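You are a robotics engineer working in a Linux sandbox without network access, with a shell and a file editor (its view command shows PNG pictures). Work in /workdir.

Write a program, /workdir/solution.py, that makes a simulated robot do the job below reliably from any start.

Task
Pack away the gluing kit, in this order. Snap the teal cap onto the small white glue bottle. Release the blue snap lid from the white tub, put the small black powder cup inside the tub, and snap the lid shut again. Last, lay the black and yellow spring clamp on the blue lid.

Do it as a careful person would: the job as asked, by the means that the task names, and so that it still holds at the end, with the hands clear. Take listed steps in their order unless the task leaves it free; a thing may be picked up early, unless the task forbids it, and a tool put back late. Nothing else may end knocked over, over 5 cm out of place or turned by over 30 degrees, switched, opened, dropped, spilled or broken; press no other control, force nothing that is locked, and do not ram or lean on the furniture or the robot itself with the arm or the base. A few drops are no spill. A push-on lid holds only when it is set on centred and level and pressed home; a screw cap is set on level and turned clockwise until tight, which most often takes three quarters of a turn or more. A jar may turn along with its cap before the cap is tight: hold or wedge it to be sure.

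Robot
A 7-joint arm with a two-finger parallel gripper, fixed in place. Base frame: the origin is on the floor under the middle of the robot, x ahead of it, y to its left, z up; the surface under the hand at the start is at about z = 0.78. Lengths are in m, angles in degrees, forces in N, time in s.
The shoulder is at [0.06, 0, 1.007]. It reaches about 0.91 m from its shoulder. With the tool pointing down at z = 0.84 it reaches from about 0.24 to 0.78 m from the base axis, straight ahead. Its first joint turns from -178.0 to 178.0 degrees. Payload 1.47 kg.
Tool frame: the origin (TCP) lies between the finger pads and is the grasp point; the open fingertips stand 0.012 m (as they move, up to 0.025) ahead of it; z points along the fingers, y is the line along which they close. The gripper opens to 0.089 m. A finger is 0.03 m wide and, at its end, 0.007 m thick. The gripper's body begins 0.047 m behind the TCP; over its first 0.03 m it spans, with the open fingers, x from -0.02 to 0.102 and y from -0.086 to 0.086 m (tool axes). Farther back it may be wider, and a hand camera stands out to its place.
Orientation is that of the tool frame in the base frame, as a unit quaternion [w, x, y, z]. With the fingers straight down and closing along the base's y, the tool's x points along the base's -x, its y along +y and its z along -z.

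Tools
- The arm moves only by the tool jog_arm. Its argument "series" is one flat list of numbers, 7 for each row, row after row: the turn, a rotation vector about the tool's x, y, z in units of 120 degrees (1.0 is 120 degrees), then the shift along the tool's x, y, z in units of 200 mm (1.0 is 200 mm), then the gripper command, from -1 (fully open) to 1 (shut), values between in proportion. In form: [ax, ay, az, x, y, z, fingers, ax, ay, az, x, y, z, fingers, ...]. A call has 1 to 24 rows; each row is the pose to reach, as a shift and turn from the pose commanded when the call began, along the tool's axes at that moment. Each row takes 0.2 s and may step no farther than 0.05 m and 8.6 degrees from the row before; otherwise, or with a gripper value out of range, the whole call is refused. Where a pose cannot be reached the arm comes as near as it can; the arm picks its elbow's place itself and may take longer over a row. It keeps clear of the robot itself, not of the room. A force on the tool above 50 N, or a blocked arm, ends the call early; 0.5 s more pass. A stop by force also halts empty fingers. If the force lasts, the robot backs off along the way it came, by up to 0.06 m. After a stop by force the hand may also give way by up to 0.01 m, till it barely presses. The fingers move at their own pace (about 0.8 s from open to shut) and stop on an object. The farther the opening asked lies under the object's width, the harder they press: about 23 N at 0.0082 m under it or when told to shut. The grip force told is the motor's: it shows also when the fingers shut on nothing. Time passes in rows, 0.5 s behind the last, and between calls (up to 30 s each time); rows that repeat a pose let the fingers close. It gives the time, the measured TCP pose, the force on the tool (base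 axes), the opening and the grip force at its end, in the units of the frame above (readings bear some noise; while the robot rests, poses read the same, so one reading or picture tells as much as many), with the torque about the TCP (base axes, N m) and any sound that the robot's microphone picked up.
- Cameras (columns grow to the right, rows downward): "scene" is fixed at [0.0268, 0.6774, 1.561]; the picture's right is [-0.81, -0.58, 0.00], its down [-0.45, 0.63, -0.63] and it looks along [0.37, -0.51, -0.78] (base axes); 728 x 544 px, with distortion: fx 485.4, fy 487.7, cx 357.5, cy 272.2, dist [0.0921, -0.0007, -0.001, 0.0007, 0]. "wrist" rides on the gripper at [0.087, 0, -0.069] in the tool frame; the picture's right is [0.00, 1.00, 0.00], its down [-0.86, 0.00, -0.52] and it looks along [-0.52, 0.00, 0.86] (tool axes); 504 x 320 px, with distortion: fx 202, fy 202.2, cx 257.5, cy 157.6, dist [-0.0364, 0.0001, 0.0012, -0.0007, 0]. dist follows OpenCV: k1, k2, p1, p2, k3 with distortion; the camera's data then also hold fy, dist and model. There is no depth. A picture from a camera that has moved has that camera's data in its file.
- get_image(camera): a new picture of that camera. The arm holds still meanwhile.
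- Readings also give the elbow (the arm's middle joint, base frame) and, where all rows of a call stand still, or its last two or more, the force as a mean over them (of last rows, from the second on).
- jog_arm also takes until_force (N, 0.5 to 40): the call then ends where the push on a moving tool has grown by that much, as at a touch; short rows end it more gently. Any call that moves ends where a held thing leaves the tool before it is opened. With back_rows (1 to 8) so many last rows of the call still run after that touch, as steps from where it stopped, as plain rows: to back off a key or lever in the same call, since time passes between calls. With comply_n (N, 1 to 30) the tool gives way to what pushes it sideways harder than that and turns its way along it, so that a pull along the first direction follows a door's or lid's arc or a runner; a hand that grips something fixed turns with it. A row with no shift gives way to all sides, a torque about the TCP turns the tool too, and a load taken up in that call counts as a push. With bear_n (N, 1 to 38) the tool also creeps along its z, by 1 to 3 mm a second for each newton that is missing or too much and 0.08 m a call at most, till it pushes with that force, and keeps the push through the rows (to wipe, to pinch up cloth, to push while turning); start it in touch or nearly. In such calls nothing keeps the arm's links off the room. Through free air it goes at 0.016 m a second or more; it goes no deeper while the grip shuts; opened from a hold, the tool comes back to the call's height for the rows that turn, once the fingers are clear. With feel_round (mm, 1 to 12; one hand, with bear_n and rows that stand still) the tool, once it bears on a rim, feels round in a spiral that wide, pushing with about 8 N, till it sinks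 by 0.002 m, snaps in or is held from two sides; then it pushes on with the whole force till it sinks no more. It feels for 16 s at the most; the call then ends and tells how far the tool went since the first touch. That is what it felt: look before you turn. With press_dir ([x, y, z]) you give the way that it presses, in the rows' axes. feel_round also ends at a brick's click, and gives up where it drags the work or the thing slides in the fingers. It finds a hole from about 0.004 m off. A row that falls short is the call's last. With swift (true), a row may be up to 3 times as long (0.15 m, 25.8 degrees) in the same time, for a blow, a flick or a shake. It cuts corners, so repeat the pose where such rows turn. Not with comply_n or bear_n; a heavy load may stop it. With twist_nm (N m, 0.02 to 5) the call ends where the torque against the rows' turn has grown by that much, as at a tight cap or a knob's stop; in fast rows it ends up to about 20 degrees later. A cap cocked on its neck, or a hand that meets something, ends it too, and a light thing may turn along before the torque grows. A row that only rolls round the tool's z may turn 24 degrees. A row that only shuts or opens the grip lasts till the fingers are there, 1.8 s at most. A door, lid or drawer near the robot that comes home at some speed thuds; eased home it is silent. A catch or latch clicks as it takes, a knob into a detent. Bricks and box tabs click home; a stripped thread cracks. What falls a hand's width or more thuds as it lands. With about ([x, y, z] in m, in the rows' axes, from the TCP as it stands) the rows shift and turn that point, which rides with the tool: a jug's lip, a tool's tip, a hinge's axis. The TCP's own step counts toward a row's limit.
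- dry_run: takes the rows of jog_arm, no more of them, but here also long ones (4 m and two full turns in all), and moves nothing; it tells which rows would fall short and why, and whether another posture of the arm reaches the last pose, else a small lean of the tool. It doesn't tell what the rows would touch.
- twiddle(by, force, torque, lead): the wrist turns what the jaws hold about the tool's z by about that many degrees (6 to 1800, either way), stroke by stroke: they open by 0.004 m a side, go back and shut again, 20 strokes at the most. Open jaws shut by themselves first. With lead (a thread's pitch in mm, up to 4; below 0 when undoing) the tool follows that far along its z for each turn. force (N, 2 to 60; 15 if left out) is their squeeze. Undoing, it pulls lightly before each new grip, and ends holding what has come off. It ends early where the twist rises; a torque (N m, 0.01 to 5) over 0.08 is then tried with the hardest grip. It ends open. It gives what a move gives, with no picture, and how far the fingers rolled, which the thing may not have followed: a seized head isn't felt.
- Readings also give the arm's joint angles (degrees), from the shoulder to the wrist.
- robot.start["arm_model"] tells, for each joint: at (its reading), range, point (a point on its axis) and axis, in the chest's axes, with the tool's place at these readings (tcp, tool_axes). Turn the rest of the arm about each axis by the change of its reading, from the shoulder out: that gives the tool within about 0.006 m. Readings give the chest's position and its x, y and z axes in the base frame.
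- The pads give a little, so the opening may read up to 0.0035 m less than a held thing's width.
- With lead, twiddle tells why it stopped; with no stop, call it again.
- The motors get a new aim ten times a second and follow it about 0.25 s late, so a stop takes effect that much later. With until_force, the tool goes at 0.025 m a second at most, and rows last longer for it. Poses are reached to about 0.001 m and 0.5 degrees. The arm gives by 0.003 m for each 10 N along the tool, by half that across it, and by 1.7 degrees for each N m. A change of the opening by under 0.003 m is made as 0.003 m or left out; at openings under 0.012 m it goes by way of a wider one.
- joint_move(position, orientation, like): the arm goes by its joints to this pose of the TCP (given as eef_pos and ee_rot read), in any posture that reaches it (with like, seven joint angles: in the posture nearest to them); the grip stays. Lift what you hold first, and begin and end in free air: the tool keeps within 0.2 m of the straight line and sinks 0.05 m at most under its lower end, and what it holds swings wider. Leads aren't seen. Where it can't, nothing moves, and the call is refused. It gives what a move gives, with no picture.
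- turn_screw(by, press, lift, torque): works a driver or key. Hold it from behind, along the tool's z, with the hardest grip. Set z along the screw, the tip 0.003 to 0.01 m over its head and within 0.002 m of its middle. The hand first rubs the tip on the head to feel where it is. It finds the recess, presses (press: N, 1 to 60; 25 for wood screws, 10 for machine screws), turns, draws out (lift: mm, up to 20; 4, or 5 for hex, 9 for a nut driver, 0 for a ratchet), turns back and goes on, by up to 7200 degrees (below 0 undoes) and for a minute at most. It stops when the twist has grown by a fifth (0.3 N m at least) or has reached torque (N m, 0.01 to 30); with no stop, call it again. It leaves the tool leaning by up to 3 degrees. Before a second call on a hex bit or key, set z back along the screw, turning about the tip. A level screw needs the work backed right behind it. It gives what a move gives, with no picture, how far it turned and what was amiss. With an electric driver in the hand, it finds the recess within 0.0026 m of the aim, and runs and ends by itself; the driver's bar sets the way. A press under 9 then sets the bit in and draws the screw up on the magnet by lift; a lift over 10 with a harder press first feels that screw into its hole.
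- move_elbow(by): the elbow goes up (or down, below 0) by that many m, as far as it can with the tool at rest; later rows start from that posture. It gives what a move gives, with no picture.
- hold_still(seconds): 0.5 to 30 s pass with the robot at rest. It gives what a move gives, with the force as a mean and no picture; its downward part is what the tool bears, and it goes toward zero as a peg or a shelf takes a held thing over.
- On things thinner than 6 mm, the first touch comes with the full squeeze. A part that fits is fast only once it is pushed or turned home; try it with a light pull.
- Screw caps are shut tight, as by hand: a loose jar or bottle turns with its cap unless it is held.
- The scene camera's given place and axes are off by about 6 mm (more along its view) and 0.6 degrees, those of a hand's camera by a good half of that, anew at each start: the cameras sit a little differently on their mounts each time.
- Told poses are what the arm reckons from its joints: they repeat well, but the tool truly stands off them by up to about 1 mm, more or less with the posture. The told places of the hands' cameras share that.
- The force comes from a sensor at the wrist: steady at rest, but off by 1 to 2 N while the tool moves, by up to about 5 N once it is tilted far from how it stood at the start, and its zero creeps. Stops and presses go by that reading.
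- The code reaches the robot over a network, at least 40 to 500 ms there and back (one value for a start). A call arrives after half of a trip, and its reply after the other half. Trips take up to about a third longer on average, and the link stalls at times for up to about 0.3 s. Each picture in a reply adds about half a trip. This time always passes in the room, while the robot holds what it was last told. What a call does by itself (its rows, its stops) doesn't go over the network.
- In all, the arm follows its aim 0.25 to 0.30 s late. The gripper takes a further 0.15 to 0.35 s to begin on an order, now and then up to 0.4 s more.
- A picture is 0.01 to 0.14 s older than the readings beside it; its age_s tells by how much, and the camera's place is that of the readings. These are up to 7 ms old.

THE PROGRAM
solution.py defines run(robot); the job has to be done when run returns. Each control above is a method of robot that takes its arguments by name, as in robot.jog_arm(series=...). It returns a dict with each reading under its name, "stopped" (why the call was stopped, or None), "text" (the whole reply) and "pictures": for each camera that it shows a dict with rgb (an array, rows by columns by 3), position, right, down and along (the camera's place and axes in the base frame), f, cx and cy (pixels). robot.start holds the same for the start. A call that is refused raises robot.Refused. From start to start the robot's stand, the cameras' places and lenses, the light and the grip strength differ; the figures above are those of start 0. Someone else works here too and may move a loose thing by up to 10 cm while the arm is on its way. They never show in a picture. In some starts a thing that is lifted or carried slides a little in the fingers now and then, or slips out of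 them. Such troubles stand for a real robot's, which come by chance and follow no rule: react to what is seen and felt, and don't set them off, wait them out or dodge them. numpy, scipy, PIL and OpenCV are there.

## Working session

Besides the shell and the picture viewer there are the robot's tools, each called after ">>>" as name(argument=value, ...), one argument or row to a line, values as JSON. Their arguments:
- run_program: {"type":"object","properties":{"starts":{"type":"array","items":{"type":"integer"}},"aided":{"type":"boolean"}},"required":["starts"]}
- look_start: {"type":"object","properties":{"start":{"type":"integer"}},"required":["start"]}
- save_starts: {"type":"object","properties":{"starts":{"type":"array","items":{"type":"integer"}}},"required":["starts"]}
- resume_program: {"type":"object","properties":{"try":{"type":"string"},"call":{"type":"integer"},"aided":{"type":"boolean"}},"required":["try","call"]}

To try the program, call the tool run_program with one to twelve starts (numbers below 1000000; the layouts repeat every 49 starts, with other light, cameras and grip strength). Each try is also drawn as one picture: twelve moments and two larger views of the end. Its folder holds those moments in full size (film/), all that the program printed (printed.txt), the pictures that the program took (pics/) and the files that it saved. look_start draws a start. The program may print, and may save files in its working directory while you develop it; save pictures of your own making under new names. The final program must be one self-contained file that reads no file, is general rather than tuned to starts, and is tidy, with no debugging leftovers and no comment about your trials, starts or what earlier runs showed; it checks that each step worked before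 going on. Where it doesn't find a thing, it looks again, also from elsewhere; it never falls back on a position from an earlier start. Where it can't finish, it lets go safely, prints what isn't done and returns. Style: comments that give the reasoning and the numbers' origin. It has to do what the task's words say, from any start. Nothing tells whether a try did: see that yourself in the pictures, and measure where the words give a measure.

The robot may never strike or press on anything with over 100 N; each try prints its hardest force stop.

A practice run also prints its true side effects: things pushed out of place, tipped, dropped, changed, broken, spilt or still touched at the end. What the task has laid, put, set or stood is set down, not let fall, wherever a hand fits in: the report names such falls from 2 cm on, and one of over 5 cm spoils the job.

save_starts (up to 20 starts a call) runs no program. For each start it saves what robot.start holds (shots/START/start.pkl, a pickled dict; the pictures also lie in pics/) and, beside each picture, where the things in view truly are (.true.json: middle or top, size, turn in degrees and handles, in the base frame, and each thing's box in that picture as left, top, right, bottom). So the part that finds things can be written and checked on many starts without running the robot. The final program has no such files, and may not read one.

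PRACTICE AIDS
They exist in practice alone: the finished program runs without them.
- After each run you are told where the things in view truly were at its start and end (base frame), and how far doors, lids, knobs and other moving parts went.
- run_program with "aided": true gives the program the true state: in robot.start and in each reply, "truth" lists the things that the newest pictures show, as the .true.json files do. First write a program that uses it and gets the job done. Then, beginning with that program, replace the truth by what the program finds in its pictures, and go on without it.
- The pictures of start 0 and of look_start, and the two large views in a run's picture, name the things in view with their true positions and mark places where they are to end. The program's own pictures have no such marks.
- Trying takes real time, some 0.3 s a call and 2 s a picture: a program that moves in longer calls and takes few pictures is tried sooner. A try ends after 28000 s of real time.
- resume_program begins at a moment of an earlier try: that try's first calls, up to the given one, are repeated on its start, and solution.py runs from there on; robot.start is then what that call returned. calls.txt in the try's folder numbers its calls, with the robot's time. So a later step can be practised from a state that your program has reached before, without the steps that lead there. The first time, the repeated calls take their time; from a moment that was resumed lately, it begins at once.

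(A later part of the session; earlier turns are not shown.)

```bash
cd /workdir && sed -n 1,420p src/c_job.py
```

```text
# ----------------------------------------------------------------------------------- the job

# How a thing is held: the opening that the fingers come and go with, the opening that holds it,
# and the TCP's height above the table while it is carried, which just clears where it goes to.
# The lid is 1 mm wider than the hand opens, so it is held by a chord, and gently, lest it shoot
# out. The cup has to go into a narrow tub, so the fingers spread against its inside.
Hold = namedtuple("Hold", "loose firm carry")
HOLDS = {CAP: Hold(0.04, 0, 0.135), LID: Hold(WIDE, 0.083, 0.11), CUP: Hold(0.022, 0.036, 0.128), CLAMP: Hold(0.075, 0, 0.125)}

SHUT_TIP = 0.0242       # how far the shut fingertips stand below the TCP
LOOK_HEIGHT = 0.16      # the TCP above the table for a close look
ROOMY = 0.02            # more room than this around the hand is of no further use
TRIES = 10


class Job:
    """A stance is the hand's (place, yaw, pitch)."""

    def __init__(self, robot):
        self.robot, self.arm = robot, Arm(robot)
        self.mount = np.zeros(6)
        self.table = ROUGH_TABLE
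        self.middle = azimuth(self.arm.p)       # of the work, seen from the shoulder
        self.poses = {}                         # where each thing was last seen or put
        self.views = {}                         # the close views in which it was last measured
        self.lost = []                          # things that have to be searched for anew
        self.marks = np.zeros((0, 3))           # points on the edges of all other things
        self.held = None
        self.seat = None                        # the held thing's pose in the tool frame
        self.home = None                        # the stance in which it was picked up
        self.way_out = None                     # while the hand is at a thing: (opening, place) to leave with
        self.tries = 0                          # failed tries of the present step
        self.regrips = 0                        # failed grips on the lid

    def raised(self, thing):
        """Whether a thing rests on another rather than on the table."""
        return self.poses[thing][2] > self.table + 0.03

    # Looking

    def look(self):
        arm = self.arm
        view = View(self.robot.get_image(camera="wrist")["pictures"]["wrist"], self.mount)
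        for block in hand_blocks(arm.width):    # until it is calibrated, the camera may be 12 pixels off
            view.hide(arm.p + block @ arm.axes.T, 2 if self.mount.any() else 12)
        if self.held:
            self.check_grip(view)
        return view

    def check_grip(self, view):
        """Make sure that the thing is still held, follow it if it slides, and mask it out."""
        arm, thing = self.arm, self.held
        if thing is not CUP and not arm.pinching():
            raise Slip(f"the {thing.name} is no longer in the fingers")
        pose = reframed(self.seat, arm.axes, arm.p)
        slides = [STILL] + [way * far for way in (heading(arm.yaw), -UP) for far in (0.004, 0.008)]
        fits = [refine([view], thing, pose + [*slide, 0, 0, 0], (0.003, 0.003, 0.002, 0.04, 0.04, 0)) for slide in slides]
        score, fit = max(((scores([view], thing, fit)[0], fit) for fit in fits), key=lambda fit: fit[0])
        if thing is CUP and score < 0.2:                        # an empty hand scores under 0.1
            raise Setback("the powder cup is not to be seen on the fingers")
        if score > scores([view], thing, pose)[0] + 0.2:        # a slide of 4 mm costs about 0.4
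            pose, self.seat = fit, arm.in_hand(fit)
        for part in thing.body:
            view.hide(posed(part, pose), 4)

    def survey(self, middle):
        """Seven overlapping views straight down, along an arc around the shoulder."""
        views = []
        for i, turn in enumerate(range(39, -40, -13)):
            p = at(SHOULDER, self.table + 0.3) + heading(middle + turn) * (0.44, 0.5)[i % 2]
            if not views:
                self.arm.swing(p + UP * 0.02, middle + turn + 180)
                self.arm.opening = 0                    # shut fingers hide the least
            self.arm.move(p, middle + turn + 180, -31)
            views.append(self.look())
        return views

    def spot(self, views, thing, near, radius):
        """Search some views for a thing and note its pose; tells whether it is there."""
        score, pose = search(views, thing, at(near, self.table), radius)
        if score < thing.least:
            return False
        if thing is LID and TUB in self.poses and pose[2] < self.table + 0.03 and apart(pose, self.poses[TUB]) < 0.06:
            return False        # in bluish light the open tub can pass for a lid that lies where it stands
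        self.poses[thing] = pose
        return True

    def find(self, views=None):
        """Search for the lost things around the middle of the work, then to both sides of it."""
        for turn in (0, 70, -70):
            if self.lost:
                views = views if views and not turn else self.survey(self.middle + turn)
                near = at(SHOULDER, 0) + heading(self.middle + turn) * 0.47
                self.lost = [thing for thing in self.lost if not self.spot(views, thing, near, 0.5)]
        if self.lost:
            raise Setback(f"the {self.lost[0].name} is nowhere to be seen")

    def locate(self, thing):
        """Measure a thing's pose in two close views. If it isn't near where it was (others move
        things by up to 0.1 m), look from higher up and from other sides."""
        height, ahead, aside = (0.135, 0, 0.08) if self.held else (LOOK_HEIGHT, 0.04, 0.04)     # to see past what is held
        for rise, turn in ((0, 0), (0.1, 0), (0.1, 110), (0.1, -110), (0, 60)):
            for _ in range(3):
                last = at(self.poses[thing], self.table)
                yaw = azimuth(last) + 180 + turn
                views = self.views[thing] = []
                for side in sorted((-aside, aside), key=lambda side: side * heading(yaw + 90) @ (last - self.arm.p)):
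                    self.travel(last + UP * (height + rise) + heading(yaw) * ahead + heading(yaw + 90) * side, yaw, 0)
                    views.append(self.look())
                if not self.spot(views, thing, last, 0.13 + rise):
                    break
                if apart(self.poses[thing], last) < 0.025 and not rise:
                    return
                rise = 0
        self.lost.append(thing)
        raise Setback(f"the {thing.name} is not where it was")

    def cup_in_tub(self):
        """The tub's floor is dark either way, but the black cup also hides the lower part of the
        far wall. Against the top of that wall it reads about 0.15 with the cup and 0.7 without."""
        def brightness(view, z):
            tub = self.poses[TUB][:3]
            far = bearing(tub - view.camera()[1])
            arc = np.array([tub + heading(far + turn) * 0.038 + UP * z for turn in range(-40, 41, 5)])
            return np.median(sample(view.rgb, view.project(arc)))

        self.locate(TUB)
        return np.mean([brightness(view, 0.026) / brightness(view, 0.06) for view in self.views[TUB]]) < 0.38

    def clamp_on_lid(self):
        self.locate(CLAMP)
        return self.raised(CLAMP) and apart(self.poses[CLAMP], self.poses[LID]) < 0.015

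    # Getting about

    def standing_marks(self):
        return self.marks[self.marks[:, 2] > self.table + 0.012]        # lower ones are flat things and shadows

    def obstacles(self, *but):
        """All that stands on the table, filled in down to it."""
        tops = [posed(thing.cloud, pose) for thing, pose in self.poses.items() if thing not in (self.held, *but)]
        tops = np.vstack([self.standing_marks(), *tops])
        return cKDTree(np.vstack([tops - UP * drop for drop in np.arange(0, 0.15, 0.015)]))

    def room(self, obstacles, stances):
        """The least gap that the hand and what it holds leave to the obstacles."""
        balls = hand_balls(self.arm.opening)
        if self.held:
            balls = np.vstack([balls, np.pad(posed(self.held.cloud, self.seat), ((0, 0), (0, 1)))])
        centres = np.array([p + balls[:, :3] @ attitude(yaw, pitch).T for p, yaw, pitch in stances])
        return min(ROOMY, (obstacles.query(centres, distance_upper_bound=0.1)[0] - balls[:, 3]).min())

    def travel(self, p, yaw, pitch):
        """Go up as far as the things on the way call for, across, and down under guard."""
        arm, obstacles = self.arm, self.obstacles()
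        course, z = arm.course(p, yaw, pitch, 0.015), max(arm.p[2], p[2])
        while z < self.table + 0.3 and self.room(obstacles, [(at(row, z), *row[3:]) for row in course]) < 0.012:
            z += 0.01
        step = 0.025 if self.held else 0.04
        if z > arm.p[2] + 0.005:
            arm.move(at(arm.p, z), step=step)
        arm.move(at(p, z), yaw, pitch, step)
        if z > p[2] + 0.002:
            arm.slide(p, yaw, pitch, force=6, step=0.01)

    def any_yaw(self, pose):
        """Facing the robot if there is room, else turned from there. The lid's rim sits well in
        the pads every sixteenth of a turn and badly in between, so the yaws keep to such steps,
        and all shift when the lid has sat badly."""
        yaws = np.arange(0, 360, 22.5) + (0, 11, 5, 17)[self.regrips % 4]
        return sorted(yaws, key=lambda yaw: heading(yaw) @ heading(azimuth(pose)))[:12]

    def flat_yaws(self, pose):
        """A flat hand has to lie across the line from the shoulder: in line with it, the offset
        link of the wrist hangs down to the table."""
        first = -1 if self.tries % 2 else 1
        return [azimuth(pose) + 180 + side * turn for side in (first, -first) for turn in (70, 80, 60, 90, 100, 110)]

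    def approach(self, thing, way, yaws=None, ignore=()):
        """Bring the hand to its work on a thing. way(pose, yaw) gives the stances to go through;
        from the first of them the thing is looked at once more. yaws(pose) gives the yaws that
        will do, the best first; the roomiest in reach is taken. What a held thing is brought to
        has been measured before it was picked up, which will do unless there was a setback."""
        arm = self.arm
        for again in range(3):
            if again or self.tries or not self.held:
                self.locate(thing)
            pose, obstacles = self.poses[thing], self.obstacles(thing, *ignore)
            choices = sorted((yaws or self.any_yaw)(pose), key=lambda yaw: -self.room(obstacles, way(pose, yaw)))
            yaw = next((yaw for yaw in choices if arm.reaches(*way(pose, yaw)[-1])), None)
            if yaw is None:
                raise Setback(f"the {thing.name} is out of reach")
            self.travel(*way(pose, yaw)[0])
            view = self.look()
            pose = refine([*self.views[thing], view], thing, pose, thing.slack, reaches=(3, 2))
            if view.confirms(thing, pose):
                break
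        else:
            raise Setback(f"the {thing.name} doesn't stay put")
        self.poses[thing] = pose
        hover, *stances = way(pose, yaw)
        arm.move(*hover, within=0.001)
        self.way_out = arm.opening, hover[0]
        for stance in stances:
            arm.slide(*stance)

    def touch(self, z, tolerance, what):
        """Feel straight down for something that has to be met with the TCP at this height."""
        if not self.arm.feel(at(self.arm.p, z - tolerance), step=0.002) or self.arm.p[2] > z + tolerance:
            raise Setback(what + " is not at the height it should be")

    def leave(self):
        """Let go, and take the hand back the way it came and up."""
        arm = self.arm
        opening, place = self.way_out
        if self.held:
            self.poses[self.held] = reframed(self.seat, arm.axes, arm.p)
            opening = HOLDS[self.held].loose
            place = arm.p - heading(arm.yaw) * (0.014 if self.held is LID else 0)   # off the chord
        self.held = None
        if opening != arm.opening:
            arm.grip(opening)
        if apart(place, arm.p) > 0.004:
            arm.move(at(place, arm.p[2]), step=0.007)
        arm.move(at(arm.p, max(arm.p[2], self.table + LOOK_HEIGHT)), step=0.02)
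        self.way_out = None

    # Handling

    def grasp(self, thing, way, yaws=None, ignore=()):
        arm = self.arm
        arm.opening = HOLDS[thing].loose
        self.approach(thing, way, yaws, ignore)
        arm.grip(HOLDS[thing].firm)

    def lift(self, thing):
        arm = self.arm
        if thing is not CUP and not arm.pinching():
            raise Setback(f"the fingers got no hold of the {thing.name}")
        self.held, self.seat, self.home = thing, arm.in_hand(self.poses[thing]), (arm.p, arm.yaw, arm.pitch)
        self.way_out = None
        arm.move(at(arm.p, self.table + HOLDS[thing].carry), step=0.015)
        self.look()

    def laying(self, place, level, yaw, lean=0):
        """The stance that holds the held thing over a place, its underside at a level above the
        table, upright or leaning toward the camera."""
        axis = axes_of(self.seat)[:, 2]
        pitch = np.degrees(np.arctan2(-axis[0], -axis[2])) + lean
        return at(place, self.table + level) - attitude(yaw, pitch) @ self.seat[:3], yaw, pitch

    def set_down(self, level, tolerance):
        """Lower the held thing, and let go only if it comes to rest at that level."""
        self.touch(self.laying(self.arm.p, level, self.arm.yaw)[0][2], tolerance, "the " + self.held.name)
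        self.leave()

    def set_on(self, base, level, hover, tolerance, ignore=()):
        def way(pose, yaw):
            return [self.laying(pose, level + rise, yaw) for rise in (hover, tolerance + 0.004)]

        _, _, pitch = self.laying(STILL, level, 0)
        self.approach(base, way, self.flat_yaws if pitch < -45 else None, ignore)
        self.set_down(level, tolerance)

    def tap(self, thing, top, tolerance, ignore):
        """Touch the middle of a thing's top with the shut fingertips."""
        z = self.table + top + SHUT_TIP
        self.arm.opening = 0
        self.approach(thing, lambda pose, yaw: [(at(pose, z + tolerance + 0.012), yaw, 0)], ignore=ignore)
        self.touch(z, tolerance, "the top of the " + thing.name)

    def press_home(self, thing, top, base):
        self.tap(thing, top, 0.003, [base])
        self.arm.press()
        self.leave()
        if self.arm.sound != "snap":
            raise Setback(f"the {thing.name} didn't snap on")

    def release_lid(self):
        """Clasp the tub from the side just under the lid's rim, then raise the back of the hand:
        the fingers hold the tub down while their upper edges lever the rim up until it pops."""
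        arm = self.arm

        def way(pose, yaw):
            corner = at(pose, self.table + 0.0555) - heading(yaw) * 0.004     # of the fingertips
            p = corner - attitude(yaw, -78) @ [0.015, 0, 0.0145]
            return [(p + heading(yaw) * back, yaw, -78) for back in (0.075, 0)]

        arm.opening = WIDE
        self.approach(LID, way, self.flat_yaws, ignore=[TUB])
        arm.grip(0)
        if arm.width < 0.07:                # the tub is 80 mm wide there
            raise Setback("the fingers missed the tub")
        arm.lever(0, 6)
        for stroke in range(9):
            if arm.sound != "pop":
                arm.lever(2, max(6, 2 + 2 * stroke))
        if arm.sound != "pop":
            raise Setback("the lid didn't pop")
        arm.lever(8, 6)                     # so that the far side comes free, too
        self.leave()

    def pick_up_lid(self):
        """Come down beside the lid's middle, where it is narrower than the open hand, and push
        on until it is wedged in the jaws. At best its middle is then 23 mm from the TCP, and it
        can slide by 9 mm and still be held; where it only goes in to 26 mm, it tends to pop out."""
        def way(pose, yaw):
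            z = max(pose[2] + 0.012, self.table + 0.0145)
            return [(at(pose, z + rise) - heading(yaw) * back, yaw, 0) for rise, back in ((0.04, 0.04), (0, 0.04), (0, 0.023))]

        self.grasp(LID, way, ignore=[TUB, CUP] if self.raised(LID) else [])
        self.poses[LID] = refine([self.look()], LID, self.poses[LID], (0.004, 0.004, 0, 0, 0, 0), reaches=(8, 4, 2))
        if not self.arm.pinching() or apart(self.poses[LID], self.arm.p) > 0.0255 + 0.0004 * self.tries:
            self.regrips += 1
            raise Setback("the lid doesn't sit deep enough in the jaws")
        self.lift(LID)

    def parking_stance(self):
        """For the nearest free patch of table. A table is convex, so a place between the things
        that stand on it is sure to be on it."""
        others = np.vstack([posed(thing.cloud, pose) for thing, pose in self.poses.items() if thing is not LID])
        hull = cv2.convexHull(np.float32(np.vstack([others, self.standing_marks()])[:, :2]))
        taken, obstacles = cKDTree(np.vstack([others, self.marks])[:, :2]), self.obstacles()
        choices = []
        for radius in (0.125, 0.15, 0.18, 0.21):
            for turn in range(0, 360, 15):
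                place = self.poses[TUB][:2] + heading(turn)[:2] * radius
                gap = min(taken.query(place)[0] - LID_RADIUS, cv2.pointPolygonTest(hull, tuple(place), True))
                for yaw in self.any_yaw(place)[:5]:
                    stance = self.laying(place, 0.015, yaw)
                    choices.append((min(gap, self.room(obstacles, [stance])), stance))
        for gap, stance in sorted(choices, key=lambda choice: -choice[0]):
            if gap > 0 and self.arm.reaches(*stance):
                return stance
        raise Setback("there is no room to put the lid down")

    # The steps. Each can be begun anew from wherever a setback has left things.

    def find_kit(self):
        """Find the lid, feel the table's height on it, calibrate the camera on its rim, and
        then find the other things and whatever else is in the way."""
        arm = self.arm
        self.mount[:], self.table, self.poses = 0, ROUGH_TABLE, {}
        scene = View(self.robot.get_image(camera="scene")["pictures"]["scene"], np.zeros(6))
        if not self.tries and self.spot([scene], LID, at(SHOULDER, 0) + heading(self.middle) * 0.4, 0.6):
            self.middle = azimuth(self.poses[LID])
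        views = self.survey(self.middle)
        self.lost = [LID]
        self.find(views)
        if abs(azimuth(self.poses[LID]) - self.middle) > 20:
            self.middle = azimuth(self.poses[LID])
            views = self.survey(self.middle)
        self.marks = relief(views, self.table)

        self.tap(LID, LID_TOP, 0.02, [])
        self.table = arm.p[2] - SHUT_TIP - LID_TOP
        self.leave()
        lid, close = upright(at(self.poses[LID], self.table + LID_SEAT)), []
        for turn, height, side in ((60, 0.13, 0.03), (140, 0.18, 0.03), (220, 0.13, -0.03), (300, 0.18, -0.03)):
            yaw = azimuth(lid) + turn
            self.travel(at(lid, self.table + height) + heading(yaw) * 0.045 + heading(yaw + 90) * side, yaw, 0)
            close.append(self.look())
        # The mount is off by some 4 mm and 0.35 degrees. The far views join in once it is roughly known.
        slack = (0.01, 0.01, 0, 0, 0, 0), (0.004, 0.004, 0.004, 0.006, 0.006, 0.006)
        lid = refine(close, LID, lid, *slack, reaches=(16, 8, 4))
        lid = refine(close + views, LID, lid, *slack)
        if min(view.likeness(LID, lid, STILL[None])[0, 0] for view in close) < 0.3:
            raise Setback("the views of the lid don't agree")

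        self.poses = {LID: lid, TUB: upright(at(lid, self.table))}
        self.lost = [CAP, BOTTLE, CUP, CLAMP]
        self.find(views)
        marks = relief(views, self.table)
        kit = cKDTree(np.vstack([posed(thing.cloud, pose)[:, :2] for thing, pose in self.poses.items()]))
        self.marks = marks[kit.query(marks[:, :2])[0] > 0.015]

    def cap_bottle(self):
        """Take the cap by its upper half; if it lies, across its middle with the top toward the
        camera, so that raising the camera stands it up."""
        def way(pose, yaw):
            p = at(posed([0, 0, 0.018], pose), pose[2] + (0.038 if axes_of(pose)[2, 2] > 0.5 else 0.02))
            return [(p + UP * rise, yaw, 0) for rise in (0.037, 0)]

        def yaws(pose):
            axis = axes_of(pose)[:, 2]
            return self.any_yaw(pose) if axis[2] > 0.5 else [bearing(-axis)]

        if self.arm.sound != "snap":
            self.locate(BOTTLE)
            self.grasp(CAP, way, yaws, ignore=[BOTTLE] if self.raised(CAP) else [])
            self.lift(CAP)
            self.set_on(BOTTLE, CAP_SEAT, hover=0.027, tolerance=0.004)
            self.press_home(CAP, CAP_TOP, BOTTLE)

    def open_tub(self):
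        if self.arm.sound != "pop":
            self.release_lid()
        self.pick_up_lid()
        if self.raised(LID):
            self.poses[TUB] = upright(at(self.poses[LID], self.table))
        self.travel(*self.parking_stance())
        self.way_out = self.arm.opening, self.arm.p
        self.set_down(0, 0.007)

    def stow_cup(self):
        def way(pose, yaw):     # the fingertips go 11 mm into the cup and stay above the powder
            return [(at(pose, self.table + z), yaw, 0) for z in (0.09, 0.0445)]

        if self.cup_in_tub() and self.tries:
            return
        self.grasp(CUP, way)
        self.lift(CUP)
        self.set_on(TUB, TUB_FLOOR, hover=0.072, tolerance=0.004)
        if not self.cup_in_tub():
            raise Setback("the powder cup is not in the tub")

    def shut_tub(self):
        """The lid has only 1 mm of play over the rim. So its near edge is dipped 3 mm behind the
```

```bash
cd /workdir && sed -n '421,$p' src/c_job.py; cat src/z_dev.py; cat build.sh; cat mkexp.py; cat /tmp/exp.py
```

```text
        rim and pushed forward, which draws the light tub into line. The push goes on while the far
        edge comes down, so that all of the play is on that side."""
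        def way(pose, yaw):
            return [self.laying(pose[:3] + heading(yaw) * ahead, level, yaw, lean) for ahead, level, lean in
                    ((-0.004, 0.085, 8), (-0.004, 0.0725, 8), (0.001, 0.0725, 8), (0.005, 0.0665, 0))]

        if self.arm.sound != "snap":
            self.pick_up_lid()
            self.approach(TUB, way, ignore=[CUP])
            self.set_down(LID_SEAT + LID_LOOSE, 0.003)
            self.press_home(LID, LID_TOP + LID_LOOSE, TUB)

    def lay_clamp(self):
        """Take the clamp across its arms, 20 mm ahead of its middle, where they are parallel."""
        def way(pose, yaw):
            return [(posed([0.02, 0, z], pose), yaw, 0) for z in (0.075, 0.026)]

        def yaws(pose):
            along = bearing(axes_of(pose)[:, 0])
            return sorted((along, along + 180), key=lambda yaw: heading(yaw) @ heading(azimuth(pose)))

        if self.tries and self.clamp_on_lid():
            return
        self.grasp(CLAMP, way, yaws, ignore=[LID, TUB, CUP] if self.raised(CLAMP) else [])
        self.lift(CLAMP)
        self.set_on(LID, LID_TOP, hover=0.02, tolerance=0.01, ignore=[TUB, CUP])
        if not self.clamp_on_lid():
            raise Setback("the spring clamp doesn't lie on the lid")

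    def withdraw(self):
        self.arm.opening = WIDE
        self.arm.move(at(self.arm.p, max(self.arm.p[2], self.table + 0.25)), pitch=0)

    # Setbacks

    def clear_hand(self):
        """Put what is still held back where it came from, and get away from the things."""
        arm = self.arm
        if self.held:
            p, yaw, pitch = self.home
            arm.move(at(arm.p, max(arm.p[2], self.table + HOLDS[self.held].carry)), step=0.015)
            self.travel(p + UP * 0.025, yaw, pitch)
            arm.feel(p - UP * 0.008)
            self.way_out = arm.opening, p
        if self.way_out:
            self.leave()

    def attempt(self, step):
        """Try a step until it works; tells whether it did."""
        for self.tries in range(TRIES):
            try:
                self.clear_hand()
                if step not in (self.find_kit, self.withdraw):
                    self.find()
                step()
                return True
            except (Setback, self.robot.Refused) as setback:
                print("Setback:", setback)
                if isinstance(setback, Slip) and self.held:
                    self.poses[self.held] = upright(at(reframed(self.seat, self.arm.axes, self.arm.p), self.table))
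                    self.held, self.way_out = None, (self.arm.opening, self.arm.p)
        return False


def run(robot):
    job = Job(robot)
    steps = [(job.find_kit, "find the kit"),
             (job.cap_bottle, "snap the cap onto the bottle"),
             (job.open_tub, "release the lid and take it off"),
             (job.stow_cup, "put the powder cup into the tub"),
             (job.shut_tub, "snap the lid shut"),
             (job.lay_clamp, "lay the clamp on the lid")]
    while steps and job.attempt(steps[0][0]):
        steps.pop(0)
    job.attempt(job.withdraw)
    print("Not done: " + "; ".join(what for _, what in steps) if steps else "The gluing kit is packed away.")


# ===== development wrapper (not part of the final program) =====
import json, time as _time, sys as _sys
_log = open('log.txt', 'w', buffering=1)
_print = print; _calls = open('calls.log', 'w', buffering=1)
_NAMES = {CAP: ('glue cap', .014), BOTTLE: ('instant glue bottle', .043), CUP: ('small powder cup', .016), TUB: ('soda tub', .035), LID: ('tub lid', .005), CLAMP: ('spring clamp', .012)}
_T, _V, _S = {}, [], dict(t=0, n=0, job=None)
def print(*a):
    _print(*a, file=_log); _print(*a)
def _note(*a): _print('%6.1f #%d' % (_S['t'], _S['n']), *a, file=_log)
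def _true(thing):
    n, h = _NAMES[thing]
    if n not in _T: return None
    t = _T[n]; p = np.array(t['centre']) - UP * h
    if thing is CLAMP: p = p - heading(t['yaw'] + 90) * .022
    return p
def _err(thing, pose):
    p = _true(thing)
    if p is None or pose is None: return ''
    return 'err %s tilt %s' % (np.round((pose[:3] - p) * 1e3, 1), _T[_NAMES[thing][0]]['tilt'])
class _Robot:
    def __init__(s, r): s.r = r; s.start = r.start; s.Refused = r.Refused; s.see(r.start)
    def see(s, r):
        _S['t'] = r.get('time_s', _S['t'])
        for t in r.get('truth') or []:
            if 'yaw' in t and 'size' in t: _T[t['name']] = {k: t[k] for k in ('centre', 'yaw', 'tilt')}
    def __getattr__(s, name):
        def call(**k):
            _S['n'] += 1
            r = getattr(s.r, name)(**k); s.see(r)
            _print('#%d %.1f' % (_S['n'], _S['t']), name, len(k.get('series', [])) // 7, {a: b for a, b in k.items() if a in ('until_force', 'bear_n')}, r.get('eef_pos'), 'F', r.get('wrist_force'), 'w', r.get('grip_width'), (r.get('stopped') or '')[:60], file=_calls)
            h = [x for x in r['text'].split('\n') if x.startswith('heard') or 'left the tool' in x]
            if h: _note('SOUND', h, r.get('stopped'))
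            if name == 'dry_run' and 'fall short' in r['text']: _note('dry', r['text'][:200].replace('\n', ' '))
            if name == 'get_image':
                p = r['pictures'][k['camera']]; a = _S['job'].arm; nm = 'v%03d' % len(_V)
                cv2.imwrite(nm + '.png', p['rgb'][..., ::-1])
                _V.append(dict(name=nm, tag=k['camera'], cam={k: np.array(v).tolist() for k, v in p.items() if k != 'rgb'}, p=a.p.tolist(), R=a.axes.tolist(), width=a.width, yaw=a.yaw, pitch=a.pitch, T=dict(_T), mount=_S['job'].mount.tolist(), held=_S['job'].held and _S['job'].held.name))
                json.dump(_V, open('views.json', 'w'))
            return r
        return call
_search = search
def search(views, thing, near, radius):
    t = _time.process_time(); s, p = _search(views, thing, near, radius)
    _note('  search', thing.name, 'v%d' % (len(_V) - 1), 'score %.2f' % s, None if p is None else np.round(p, 3), _err(thing, p), '%.1fs' % (_time.process_time() - t))
    return s, p
def _wrap(cls, name, after):
    f = getattr(cls, name)
    def g(self, *a, **k):
        try: r = f(self, *a, **k)
        except Exception as e:
            _note('  !', name, repr(e)[:150], _hand(_S['job']) if _S['job'] else ''); raise
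        m = after(self, a, r)
        if m is not None: _note(name, m)
        return r
    setattr(cls, name, g)
def _hand(j): a = j.arm; return 'p %s yaw %.0f(%.0f) pitch %.1f w %.4f f %.0f' % (np.round(a.p - UP * j.table, 4), a.yaw, a.yaw - azimuth(a.p), a.pitch, a.width, a.squeeze)
_wrap(Job, 'approach', lambda j, a, r: '%s %s | %s' % (a[0].name, _err(a[0], j.poses[a[0]]), _hand(j)))
_wrap(Job, 'touch', lambda j, a, r: '%s off %.1f mm' % (a[2], (j.arm.p[2] - a[0]) * 1e3))
_wrap(Job, 'check_grip', lambda j, a, r: '%s seat %s pitch %.1f %s' % (j.held.name, np.round(j.seat[:3] * 1e3, 1), j.laying(STILL, 0, 0)[2], _err(j.held, reframed(j.seat, j.arm.axes, j.arm.p))))
_wrap(Job, 'find_kit', lambda j, a, r: 'table %.4f mount %s %s marks %d' % (j.table, np.round(j.mount[:3] * 1e3, 1), np.round(np.degrees(j.mount[3:]), 2), len(j.marks)))
_wrap(Job, 'parking_stance', lambda j, a, r: str(r))
_wrap(Job, 'cup_in_tub', lambda j, a, r: str(r))
_wrap(Job, 'leave', lambda j, a, r: ' '.join('%s %s t%s' % (n[-3:], t['centre'], t['tilt']) for n, t in _T.items() if n in [x[0] for x in _NAMES.values()]))
_wrap(Arm, 'grip', lambda s, a, r: '%s -> w %.4f f %.1f' % (a[0], s.width, s.squeeze))
_refine = refine
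def refine(views, thing, pose, slack, *a, **k):
    p = _refine(views, thing, pose, slack, *a, **k)
    if thing is LID and tuple(slack) == (0.004, 0.004, 0, 0, 0, 0):
        j = _S['job']; t = _true(LID)
        _note('  depth %.1f' % (apart(p, j.arm.p) * 1e3), '' if t is None else 'true %.1f rel %.1f' % (apart(t, j.arm.p) * 1e3, (j.arm.yaw - _T['tub lid']['yaw'] + 11.25) % 22.5 - 11.25))
    return p
_like = View.likeness
def _likeness(self, thing, pose, shifts):
    r = _like(self, thing, pose, shifts)
    if _sys._getframe(1).f_code.co_name == 'confirms': f = r[0] / (r[2] + .15); _note('  confirm', thing.name, 'edged %.2f seen %.2f rel %.2f' % (r[0, 0] / max(r[2, 0], 1e-6), r[2, 0], f[0] / max(f.max(), 1e-6)), _err(thing, pose))
    return r
View.likeness = _likeness
_init = Job.__init__
def _new(self, robot): _S['job'] = self; _init(self, robot)
Job.__init__ = _new
_run = run
def run(robot):
    _run(_Robot(robot)); _note('END cpu %.0f' % _time.process_time(), 'pictures', len(_V))
#!/bin/bash
cd /workdir; cat src/a_arm.py src/b_see.py src/c_job.py "$@" > solution.py; python -c "import ast;ast.parse(open('solution.py').read())"; wc -l solution.py
"""Writes /tmp/state.py: restores the Job's knowledge for resumed experiments (development only)."""
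from dev import *
import sys,re
run='/workdir/runs/'+sys.argv[1]
V=load(run); mount=np.array(V[-1]['mount'])
table=float(re.search(r'find_kit table (\S+)',open(run+'/log.txt').read())[1])
views=[mk(v,mount) for v in V[:7]]
marks=relief(views,table)
kit=cKDTree(np.vstack([posed(K[k].cloud,truepose(V[7],k))[:,:2] for k in K]))
marks=marks[kit.query(marks[:,:2])[0]>.015]
open('/tmp/state.py','w').write('''
_MARKS = np.array(%s)
_T.update(%s)
def restore(robot, sound=None):
    r = _Robot(robot); job = Job(r); job.table = %s; job.mount[:] = %s; job.marks = _MARKS; job.arm.sound = sound
    r.get_image(camera='scene')
    for t in _NAMES: job.poses[t] = upright(_true(t), _T['spring clamp']['yaw'] if t is CLAMP else 0)
    job.middle = azimuth(job.poses[TUB])
    return r, job, job.arm
'''%(np.round(marks,3).tolist(),V[7]['T'],table,mount.tolist()))
def run(robot):
    r, job, a = restore(robot)
    job.poses[CAP] = upright(np.array([.608, -.042, job.table])); a.opening = 0
    print(job.attempt(job.cap_bottle)); job.attempt(job.withdraw)
```

```bash
cd /workdir && ls runs | tail -8; d=$(ls -d runs/044*); cat $d/log.txt | cut -c1-220; grep -n "" $d/calls.log | cut -c1-200 | sed -n 1,90p
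```

```text
043_start34
043_start35
043_start36
043_start37
043_start38
043_start39
044_start11
045_start11
 122.2 #5   search glue bottle v2 score 0.70 [0.679 0.028 0.78  0.    0.    0.   ] err [-0.3 -0.9  0.1] tilt 0 0.2s
 126.7 #9   search teal cap v4 score 0.67 [ 0.605 -0.058  0.786  1.606  0.     0.   ] err [-0.3 13.4 13.6] tilt 91 5.9s
 143.2 #14   confirm teal cap edged 0.73 seen 1.00 rel 1.00 err [-0.3 13.7 13.6] tilt 91
 147.9 #16 approach teal cap err [-0.3 13.7 13.6] tilt 91 | p [ 0.6052 -0.0757  0.0261] yaw 90(98) pitch 0.1 w 0.0400 f 0
 151.0 #18 grip 0 -> w 0.0132 f 20.9
 153.6 #20 check_grip teal cap seat [-18.3   0.5  20.7] pitch -91.9 err [-1.2 14.6 13.7] tilt 91
 165.2 #27 check_grip teal cap seat [-18.3   0.5  20.7] pitch -91.9 err [ 0.5 -0.1 -0.9] tilt 1
 165.2 #27   confirm glue bottle edged 0.88 seen 0.25 rel 1.00 err [-0.4 -0.9  0.1] tilt 0
 170.3 #31   ! approach Setback("the arm can't reach the place") p [0.6631 0.0105 0.127 ] yaw 250(249) pitch -90.6 w 0.0132 f 21
Setback: the arm can't reach the place
 189.9 #39 grip 0.04 -> w 0.0405 f 0.1
 192.4 #40 leave tle [0.679, 0.029, 0.823] t0 tub [0.439, 0.156, 0.815] t0 cup [0.544, 0.262, 0.796] t0 amp [0.285, 0.425, 0.792] t2 lid [0.439, 0.156, 0.848] t0 cap [0.606, -0.072, 0.786] t91
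 198.1 #44   search glue bottle v9 score 0.69 [0.679 0.028 0.78  0.    0.    0.   ] err [-0.3 -1.   0.1] tilt 0 0.2s
 202.5 #48   search teal cap v11 score 0.68 [ 0.606 -0.058  0.786  1.606  0.     0.   ] err [-0.5 13.7 13.6] tilt 91 6.3s
 217.9 #52   confirm teal cap edged 0.79 seen 1.00 rel 1.00 err [-0.5 14.  13.6] tilt 91
 222.7 #54 approach teal cap err [-0.5 14.  13.6] tilt 91 | p [ 0.6057 -0.0763  0.0253] yaw 90(98) pitch -0.2 w 0.0405 f 0
 225.7 #56 grip 0 -> w 0.0132 f 20.6
 228.4 #58 check_grip teal cap seat [-18.4   0.1  19.8] pitch -92.2 err [-0.7 14.  12.9] tilt 91
 232.6 #60 check_grip teal cap seat [-18.4   0.1  19.8] pitch -92.2 err [-13.7  -0.8  12.7] tilt 91
 235.6 #62 check_grip teal cap seat [-19.9   0.3  19.2] pitch -93.1 err [-15.1  -1.   13.2] tilt 91
 235.6 #62   search glue bottle v15 score 0.77 [0.679 0.028 0.78  0.    0.    0.   ] err [-0.4 -1.   0.1] tilt 0 0.3s
 243.2 #66 check_grip teal cap seat [-19.7   0.3  17.1] pitch -92.3 err [-0.1 -0.  -0.5] tilt 1
 243.2 #66   confirm glue bottle edged 0.70 seen 0.18 rel 0.82 err [-0.4 -1.   0.1] tilt 0
 247.1 #68 approach glue bottle err [-0.4 -1.   0.1] tilt 0 | p [0.6777 0.0458 0.0942] yaw 93(88) pitch -92.2 w 0.0127 f 21
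 251.0 #70 touch the teal cap off -0.2 mm
 254.0 #72 grip 0.04 -> w 0.0400 f 0.1
 255.9 #73 leave tle [0.679, 0.029, 0.823] t0 tub [0.439, 0.156, 0.815] t0 cup [0.544, 0.262, 0.796] t0 amp [0.285, 0.425, 0.792] t2 lid [0.439, 0.156, 0.848] t0 cap [0.679, 0.028, 0.861] t0
 262.5 #77   search teal cap v18 score 0.73 [0.678 0.028 0.847 0.    0.    0.   ] err [-0.6  0.1  0.1] tilt 0 0.6s
 267.4 #81   confirm teal cap edged 0.90 seen 0.63 rel 1.00 err [-0.6  0.2  0.1] tilt 0
 269.2 #82 approach teal cap err [-0.6  0.2  0.1] tilt 0 | p [0.679  0.0282 0.1348] yaw 180(177) pitch 0.0 w 0.0000 f 16
 273.6 #84 touch the top of the teal cap off -0.6 mm
 279.1 #87 SOUND ['heard: snap'] None
 283.4 #89 leave tle [0.679, 0.028, 0.823] t0 tub [0.439, 0.156, 0.815] t0 cup [0.544, 0.262, 0.796] t0 amp [0.285, 0.425, 0.792] t2 lid [0.439, 0.156, 0.848] t0 cap [0.679, 0.028, 0.86] t0
True
1:#1 118.0 get_image 0 {} None F None w None 
2:#2 119.9 jog_arm 3 {} [0.6404, -0.0131, 0.9402] F [-0.1, -0.3, 0.0] w 0.0 
3:#3 119.9 get_image 0 {} None F None w None 
4:#4 122.2 jog_arm 4 {} [0.6372, 0.0672, 0.9403] F [-0.1, -0.3, 0.0] w 0.0 
5:#5 122.2 get_image 0 {} None F None w None 
6:#6 124.5 jog_arm 4 {} [0.5712, 0.0008, 0.9404] F [-0.2, -0.4, -0.1] w 0.04 
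7:#7 124.5 get_image 0 {} None F None w None 
8:#8 126.7 jog_arm 3 {} [0.565, -0.0788, 0.9409] F [-0.3, -0.3, -0.1] w 0.04 
9:#9 126.7 get_image 0 {} None F None w None 
10:#10 126.7 dry_run 4 {} None F None w None 
11:#11 136.9 jog_arm 13 {} [0.6046, -0.0754, 0.9407] F [-0.2, -0.3, 0.0] w 0.04 
12:#12 141.9 jog_arm 11 {'until_force': 6} [0.6047, -0.0767, 0.8428] F [-0.5, -0.1, 0.4] w 0.04 
13:#13 143.2 jog_arm 2 {'until_force': 6} [0.605, -0.0748, 0.8427] F [-0.4, -0.1, 0.4] w 0.04 
14:#14 143.2 get_image 0 {} None F None w None 
15:#15 144.9 jog_arm 2 {} [0.6045, -0.0753, 0.8417] F [-0.4, -0.4, 0.2] w 0.04 
16:#16 147.9 jog_arm 11 {'until_force': 2.5} [0.6052, -0.0757, 0.8062] F [-0.1, -0.3, 0.1] w 0.04 
17:#17 149.5 jog_arm 1 {} [0.6052, -0.0756, 0.8063] F [0.0, -0.3, 0.2] w 0.0132 
18:#18 151.0 jog_arm 3 {} [0.6052, -0.0756, 0.8063] F [0.0, -0.2, 0.2] w 0.0132 
19:#19 153.6 jog_arm 9 {} [0.6043, -0.0747, 0.9154] F [-0.5, -0.3, 0.1] w 0.0132 
20:#20 153.6 get_image 0 {} None F None w None 
21:#21 153.6 dry_run 9 {} None F None w None 
22:#22 160.0 jog_arm 23 {} [0.6641, -0.0021, 0.9145] F [-2.6, 1.1, -0.6] w 0.0132 
23:#23 161.9 jog_arm 5 {} [0.6693, 0.0071, 0.9155] F [-2.8, 1.3, -0.6] w 0.0132 
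24:#24 162.9 jog_arm 4 {'until_force': 6} [0.6686, 0.0072, 0.9142] F [-2.3, 1.4, -1.4] w 0.0132 
25:#25 163.9 jog_arm 4 {'until_force': 6} [0.6683, 0.0079, 0.9136] F [-2.8, 1.7, -0.7] w 0.0132 
26:#26 165.2 jog_arm 4 {'until_force': 6} [0.6678, 0.0086, 0.9123] F [-3.2, 1.6, -1.0] w 0.0132 
27:#27 165.2 get_image 0 {} None F None w None 
28:#28 166.9 jog_arm 2 {} [0.6668, 0.0088, 0.9118] F [-2.9, 1.5, -0.7] w 0.0132 
29:#29 168.0 jog_arm 2 {} [0.6663, 0.0095, 0.9107] F [-3.1, 1.4, -0.8] w 0.0132 
30:#30 169.1 jog_arm 2 {} [0.6655, 0.0093, 0.9098] F [-2.9, 1.7, -0.8] w 0.0132 
31:#31 170.3 jog_arm 11 {'until_force': 2.5} [0.6631, 0.0105, 0.9071] F [-2.9, 1.6, -0.6] w 0.0132 
32:#32 171.6 jog_arm 2 {} [0.6632, 0.0104, 0.9143] F [-3.0, 1.7, -0.7] w 0.0132 
33:#33 177.2 jog_arm 23 {} [0.6126, -0.0659, 0.9148] F [-0.2, -0.8, 0.4] w 0.0132 
34:#34 178.8 jog_arm 4 {} [0.6049, -0.0757, 0.9142] F [-0.6, -0.4, -0.2] w 0.0132 
35:#35 183.2 jog_arm 10 {'until_force': 6} [0.6053, -0.0756, 0.8309] F [-0.3, 0.0, 0.2] w 0.0132 
36:#36 185.8 jog_arm 10 {'until_force': 2.5} [0.6056, -0.0758, 0.8064] F [-0.8, 0.1, 0.7] w 0.0132 stopped in row 9: the force on the tool changed by as much a
37:#37 187.1 jog_arm 4 {'until_force': 3.0} [0.6057, -0.0758, 0.8064] F [-0.4, 0.2, 0.1] w 0.0132 stopped in row 2: the force on the tool changed by as much a
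38:#38 188.5 jog_arm 1 {} [0.6052, -0.0752, 0.8065] F [-0.3, 0.2, -0.1] w 0.0405 
39:#39 189.9 jog_arm 3 {} [0.6052, -0.0752, 0.8065] F [-0.5, 0.0, -0.1] w 0.0405 
40:#40 192.4 jog_arm 8 {} [0.6055, -0.0755, 0.9404] F [-0.5, 0.0, 0.0] w 0.0405 
41:#41 196.1 jog_arm 14 {} [0.64, -0.0135, 0.9405] F [-0.4, -0.2, -0.1] w 0.0405 
42:#42 196.1 get_image 0 {} None F None w None 
43:#43 198.1 jog_arm 3 {} [0.6365, 0.0665, 0.94] F [-0.3, 0.1, 0.1] w 0.0405 
44:#44 198.1 get_image 0 {} None F None w None 
45:#45 200.6 jog_arm 4 {} [0.5706, -0.0146, 0.9401] F [-0.6, -0.1, 0.3] w 0.0405 
46:#46 200.6 get_image 0 {} None F None w None 
47:#47 202.5 jog_arm 3 {} [0.5606, -0.0931, 0.9409] F [-0.7, -0.2, 0.1] w 0.0405 
48:#48 202.5 get_image 0 {} None F None w None 
49:#49 202.5 dry_run 4 {} None F None w None 
50:#50 212.9 jog_arm 13 {} [0.6058, -0.0759, 0.9402] F [-0.4, 0.2, 0.4] w 0.0405 
51:#51 217.9 jog_arm 11 {'until_force': 6} [0.6056, -0.0758, 0.8422] F [-0.3, 0.0, 0.1] w 0.0405 
52:#52 217.9 get_image 0 {} None F None w None 
53:#53 219.7 jog_arm 2 {} [0.6054, -0.0761, 0.8433] F [-0.6, -0.1, 0.2] w 0.0405 
54:#54 222.7 jog_arm 11 {'until_force': 2.5} [0.6057, -0.0763, 0.8054] F [-0.6, -0.3, 0.2] w 0.0405 
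55:#55 224.3 jog_arm 1 {} [0.6057, -0.0763, 0.8055] F [-0.7, -0.2, 0.3] w 0.0132 
56:#56 225.7 jog_arm 3 {} [0.6057, -0.0763, 0.8055] F [-0.6, -0.2, 0.2] w 0.0132 
57:#57 228.4 jog_arm 9 {} [0.6055, -0.0763, 0.9148] F [-0.4, 0.0, 0.1] w 0.0132 
58:#58 228.4 get_image 0 {} None F None w None 
59:#59 232.6 jog_arm 14 {} [0.6826, -0.0519, 0.9156] F [-0.3, -0.1, -0.1] w 0.0132 
60:#60 232.6 get_image 0 {} None F None w None 
61:#61 235.6 jog_arm 8 {} [0.6747, 0.1083, 0.9155] F [-0.3, 0.0, 0.1] w 0.0132 
62:#62 235.6 get_image 0 {} None F None w None 
63:#63 235.6 dry_run 6 {} None F None w None 
64:#64 241.2 jog_arm 19 {} [0.678, 0.0483, 0.9161] F [0.9, -5.3, -0.7] w 0.0127 
65:#65 243.2 jog_arm 4 {'until_force': 6} [0.6775, 0.0481, 0.8923] F [0.9, -5.5, -0.8] w 0.0127 
66:#66 243.2 get_image 0 {} None F None w None 
67:#67 245.1 jog_arm 2 {} [0.6781, 0.0457, 0.8926] F [0.9, -5.1, -0.3] w 0.0127 
68:#68 247.1 jog_arm 6 {'until_force': 2.5} [0.6777, 0.0458, 0.8743] F [0.7, -5.3, -0.6] w 0.0127 
69:#69 249.5 jog_arm 8 {'until_force': 2.5} [0.6779, 0.0461, 0.8659] F [1.2, -5.4, 0.3] w 0.0127 stopped in row 8: the force on the tool changed by as much a
70:#70 251.0 jog_arm 3 {'until_force': 3.0} [0.6779, 0.0463, 0.8659] F [0.8, -5.3, 0.0] w 0.0127 stopped in row 3: the force on the tool changed by as much a
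71:#71 252.6 jog_arm 1 {} [0.678, 0.0463, 0.8659] F [1.0, -5.3, -0.6] w 0.04 
72:#72 254.0 jog_arm 3 {} [0.678, 0.0462, 0.8659] F [1.0, -5.4, -0.4] w 0.04 
73:#73 255.9 jog_arm 5 {} [0.6779, 0.0461, 0.9404] F [1.0, -5.4, -1.0] w 0.04 
74:#74 260.5 jog_arm 19 {} [0.6366, 0.0665, 0.94] F [-0.6, 0.2, 0.1] w 0.0 
75:#75 260.5 get_image 0 {} None F None w None 
76:#76 262.5 jog_arm 3 {} [0.6402, -0.0133, 0.9399] F [-0.5, 0.0, 0.3] w 0.0 
77:#77 262.5 get_image 0 {} None F None w None 
78:#78 262.5 dry_run 1 {} None F None w None 
79:#79 265.4 jog_arm 3 {} [0.6778, 0.0282, 0.9397] F [-0.7, 0.0, -0.1] w 0.0 
80:#80 267.4 jog_arm 4 {'until_force': 6} [0.679, 0.0282, 0.9147] F [-0.9, 0.0, 0.3] w 0.0 
81:#81 267.4 get_image 0 {} None F None w None 
82:#82 269.2 jog_arm 2 {} [0.679, 0.0282, 0.9149] F [-0.9, -0.1, 0.1] w 0.0 
83:#83 272.2 jog_arm 11 {'until_force': 2.5} [0.6792, 0.0278, 0.8992] F [-0.6, 0.0, 0.4] w 0.0 stopped in row 11: the force on the tool changed by as much 
84:#84 273.6 jog_arm 3 {'until_force': 3.0} [0.6795, 0.0276, 0.8991] F [-0.7, -0.2, 0.8] w 0.0 stopped in row 3: the force on the tool changed by as much a
85:#85 275.5 jog_arm 5 {'bear_n': 6} [0.6803, 0.0278, 0.8988] F [-1.5, -0.1, 5.8] w 0.0 
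86:#86 277.3 jog_arm 5 {'bear_n': 10} [0.6804, 0.0274, 0.8987] F [-2.3, 0.3, 9.7] w 0.0 
87:#87 279.1 jog_arm 5 {'bear_n': 14} [0.6804, 0.0278, 0.898] F [-2.6, 0.1, 13.5] w 0.0 
88:#88 281.7 jog_arm 9 {'bear_n': 1} [0.6794, 0.0278, 0.8981] F [-0.6, 0.0, 0.4] w 0.0 
89:#89 283.4 jog_arm 4 {} [0.6794, 0.028, 0.94] F [-0.7, 0.1, -0.2] w 0.0 
90:#90 285.0 jog_arm 4 {} [0.6794, 0.0274, 1.0302] F [-0.9, -0.2, -0.1] w 0.0887 
```

```bash
cd /workdir && d=$(ls -d runs/044*); ls $d; sed -n 60,130p $d/calls.txt | cut -c1-260
```

```text
calls.log
calls.txt
film
film.png
log.txt
pics
printed.txt
solution.py
v000.png
v001.png
v002.png
v003.png
v004.png
v005.png
v006.png
v007.png
v008.png
v009.png
v010.png
v011.png
v012.png
v013.png
v014.png
v015.png
v016.png
v017.png
v018.png
v019.png
views.json
60 118.0 s jog_arm
61 118.3 s get_image
62 119.9 s jog_arm
63 120.4 s get_image
64 122.2 s jog_arm
65 122.5 s get_image
66 124.5 s jog_arm
67 124.8 s get_image
68 126.7 s jog_arm
69 127.0 s get_image
70 133.4 s dry_run
71 136.9 s jog_arm
72 141.9 s jog_arm
73 143.2 s jog_arm
74 143.4 s get_image
75 144.9 s jog_arm
76 147.9 s jog_arm
77 149.5 s jog_arm
78 151.0 s jog_arm
79 153.6 s jog_arm
80 154.0 s get_image
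81 154.5 s dry_run
82 160.0 s jog_arm
83 161.9 s jog_arm
84 162.9 s jog_arm
85 163.9 s jog_arm
86 165.2 s jog_arm
87 165.5 s get_image
88 166.9 s jog_arm
89 168.0 s jog_arm
90 169.1 s jog_arm
91 170.3 s jog_arm
92 171.6 s jog_arm
93 177.2 s jog_arm
94 178.8 s jog_arm
95 183.2 s jog_arm
96 185.8 s jog_arm
97 187.1 s jog_arm
98 188.5 s jog_arm
99 189.9 s jog_arm
100 192.4 s jog_arm
101 196.1 s jog_arm
102 196.5 s get_image
103 198.1 s jog_arm
104 198.4 s get_image
105 200.6 s jog_arm
106 200.8 s get_image
107 202.5 s jog_arm
108 202.8 s get_image
109 209.5 s dry_run
110 212.9 s jog_arm
111 217.9 s jog_arm
112 218.2 s get_image
113 219.7 s jog_arm
114 222.7 s jog_arm
115 224.3 s jog_arm
116 225.7 s jog_arm
117 228.4 s jog_arm
118 228.7 s get_image
119 232.6 s jog_arm
120 232.9 s get_image
121 235.6 s jog_arm
122 235.8 s get_image
123 236.6 s dry_run
124 241.2 s jog_arm
125 243.2 s jog_arm
126 243.6 s get_image
127 245.1 s jog_arm
128 247.1 s jog_arm
129 249.5 s jog_arm
130 251.0 s jog_arm
```

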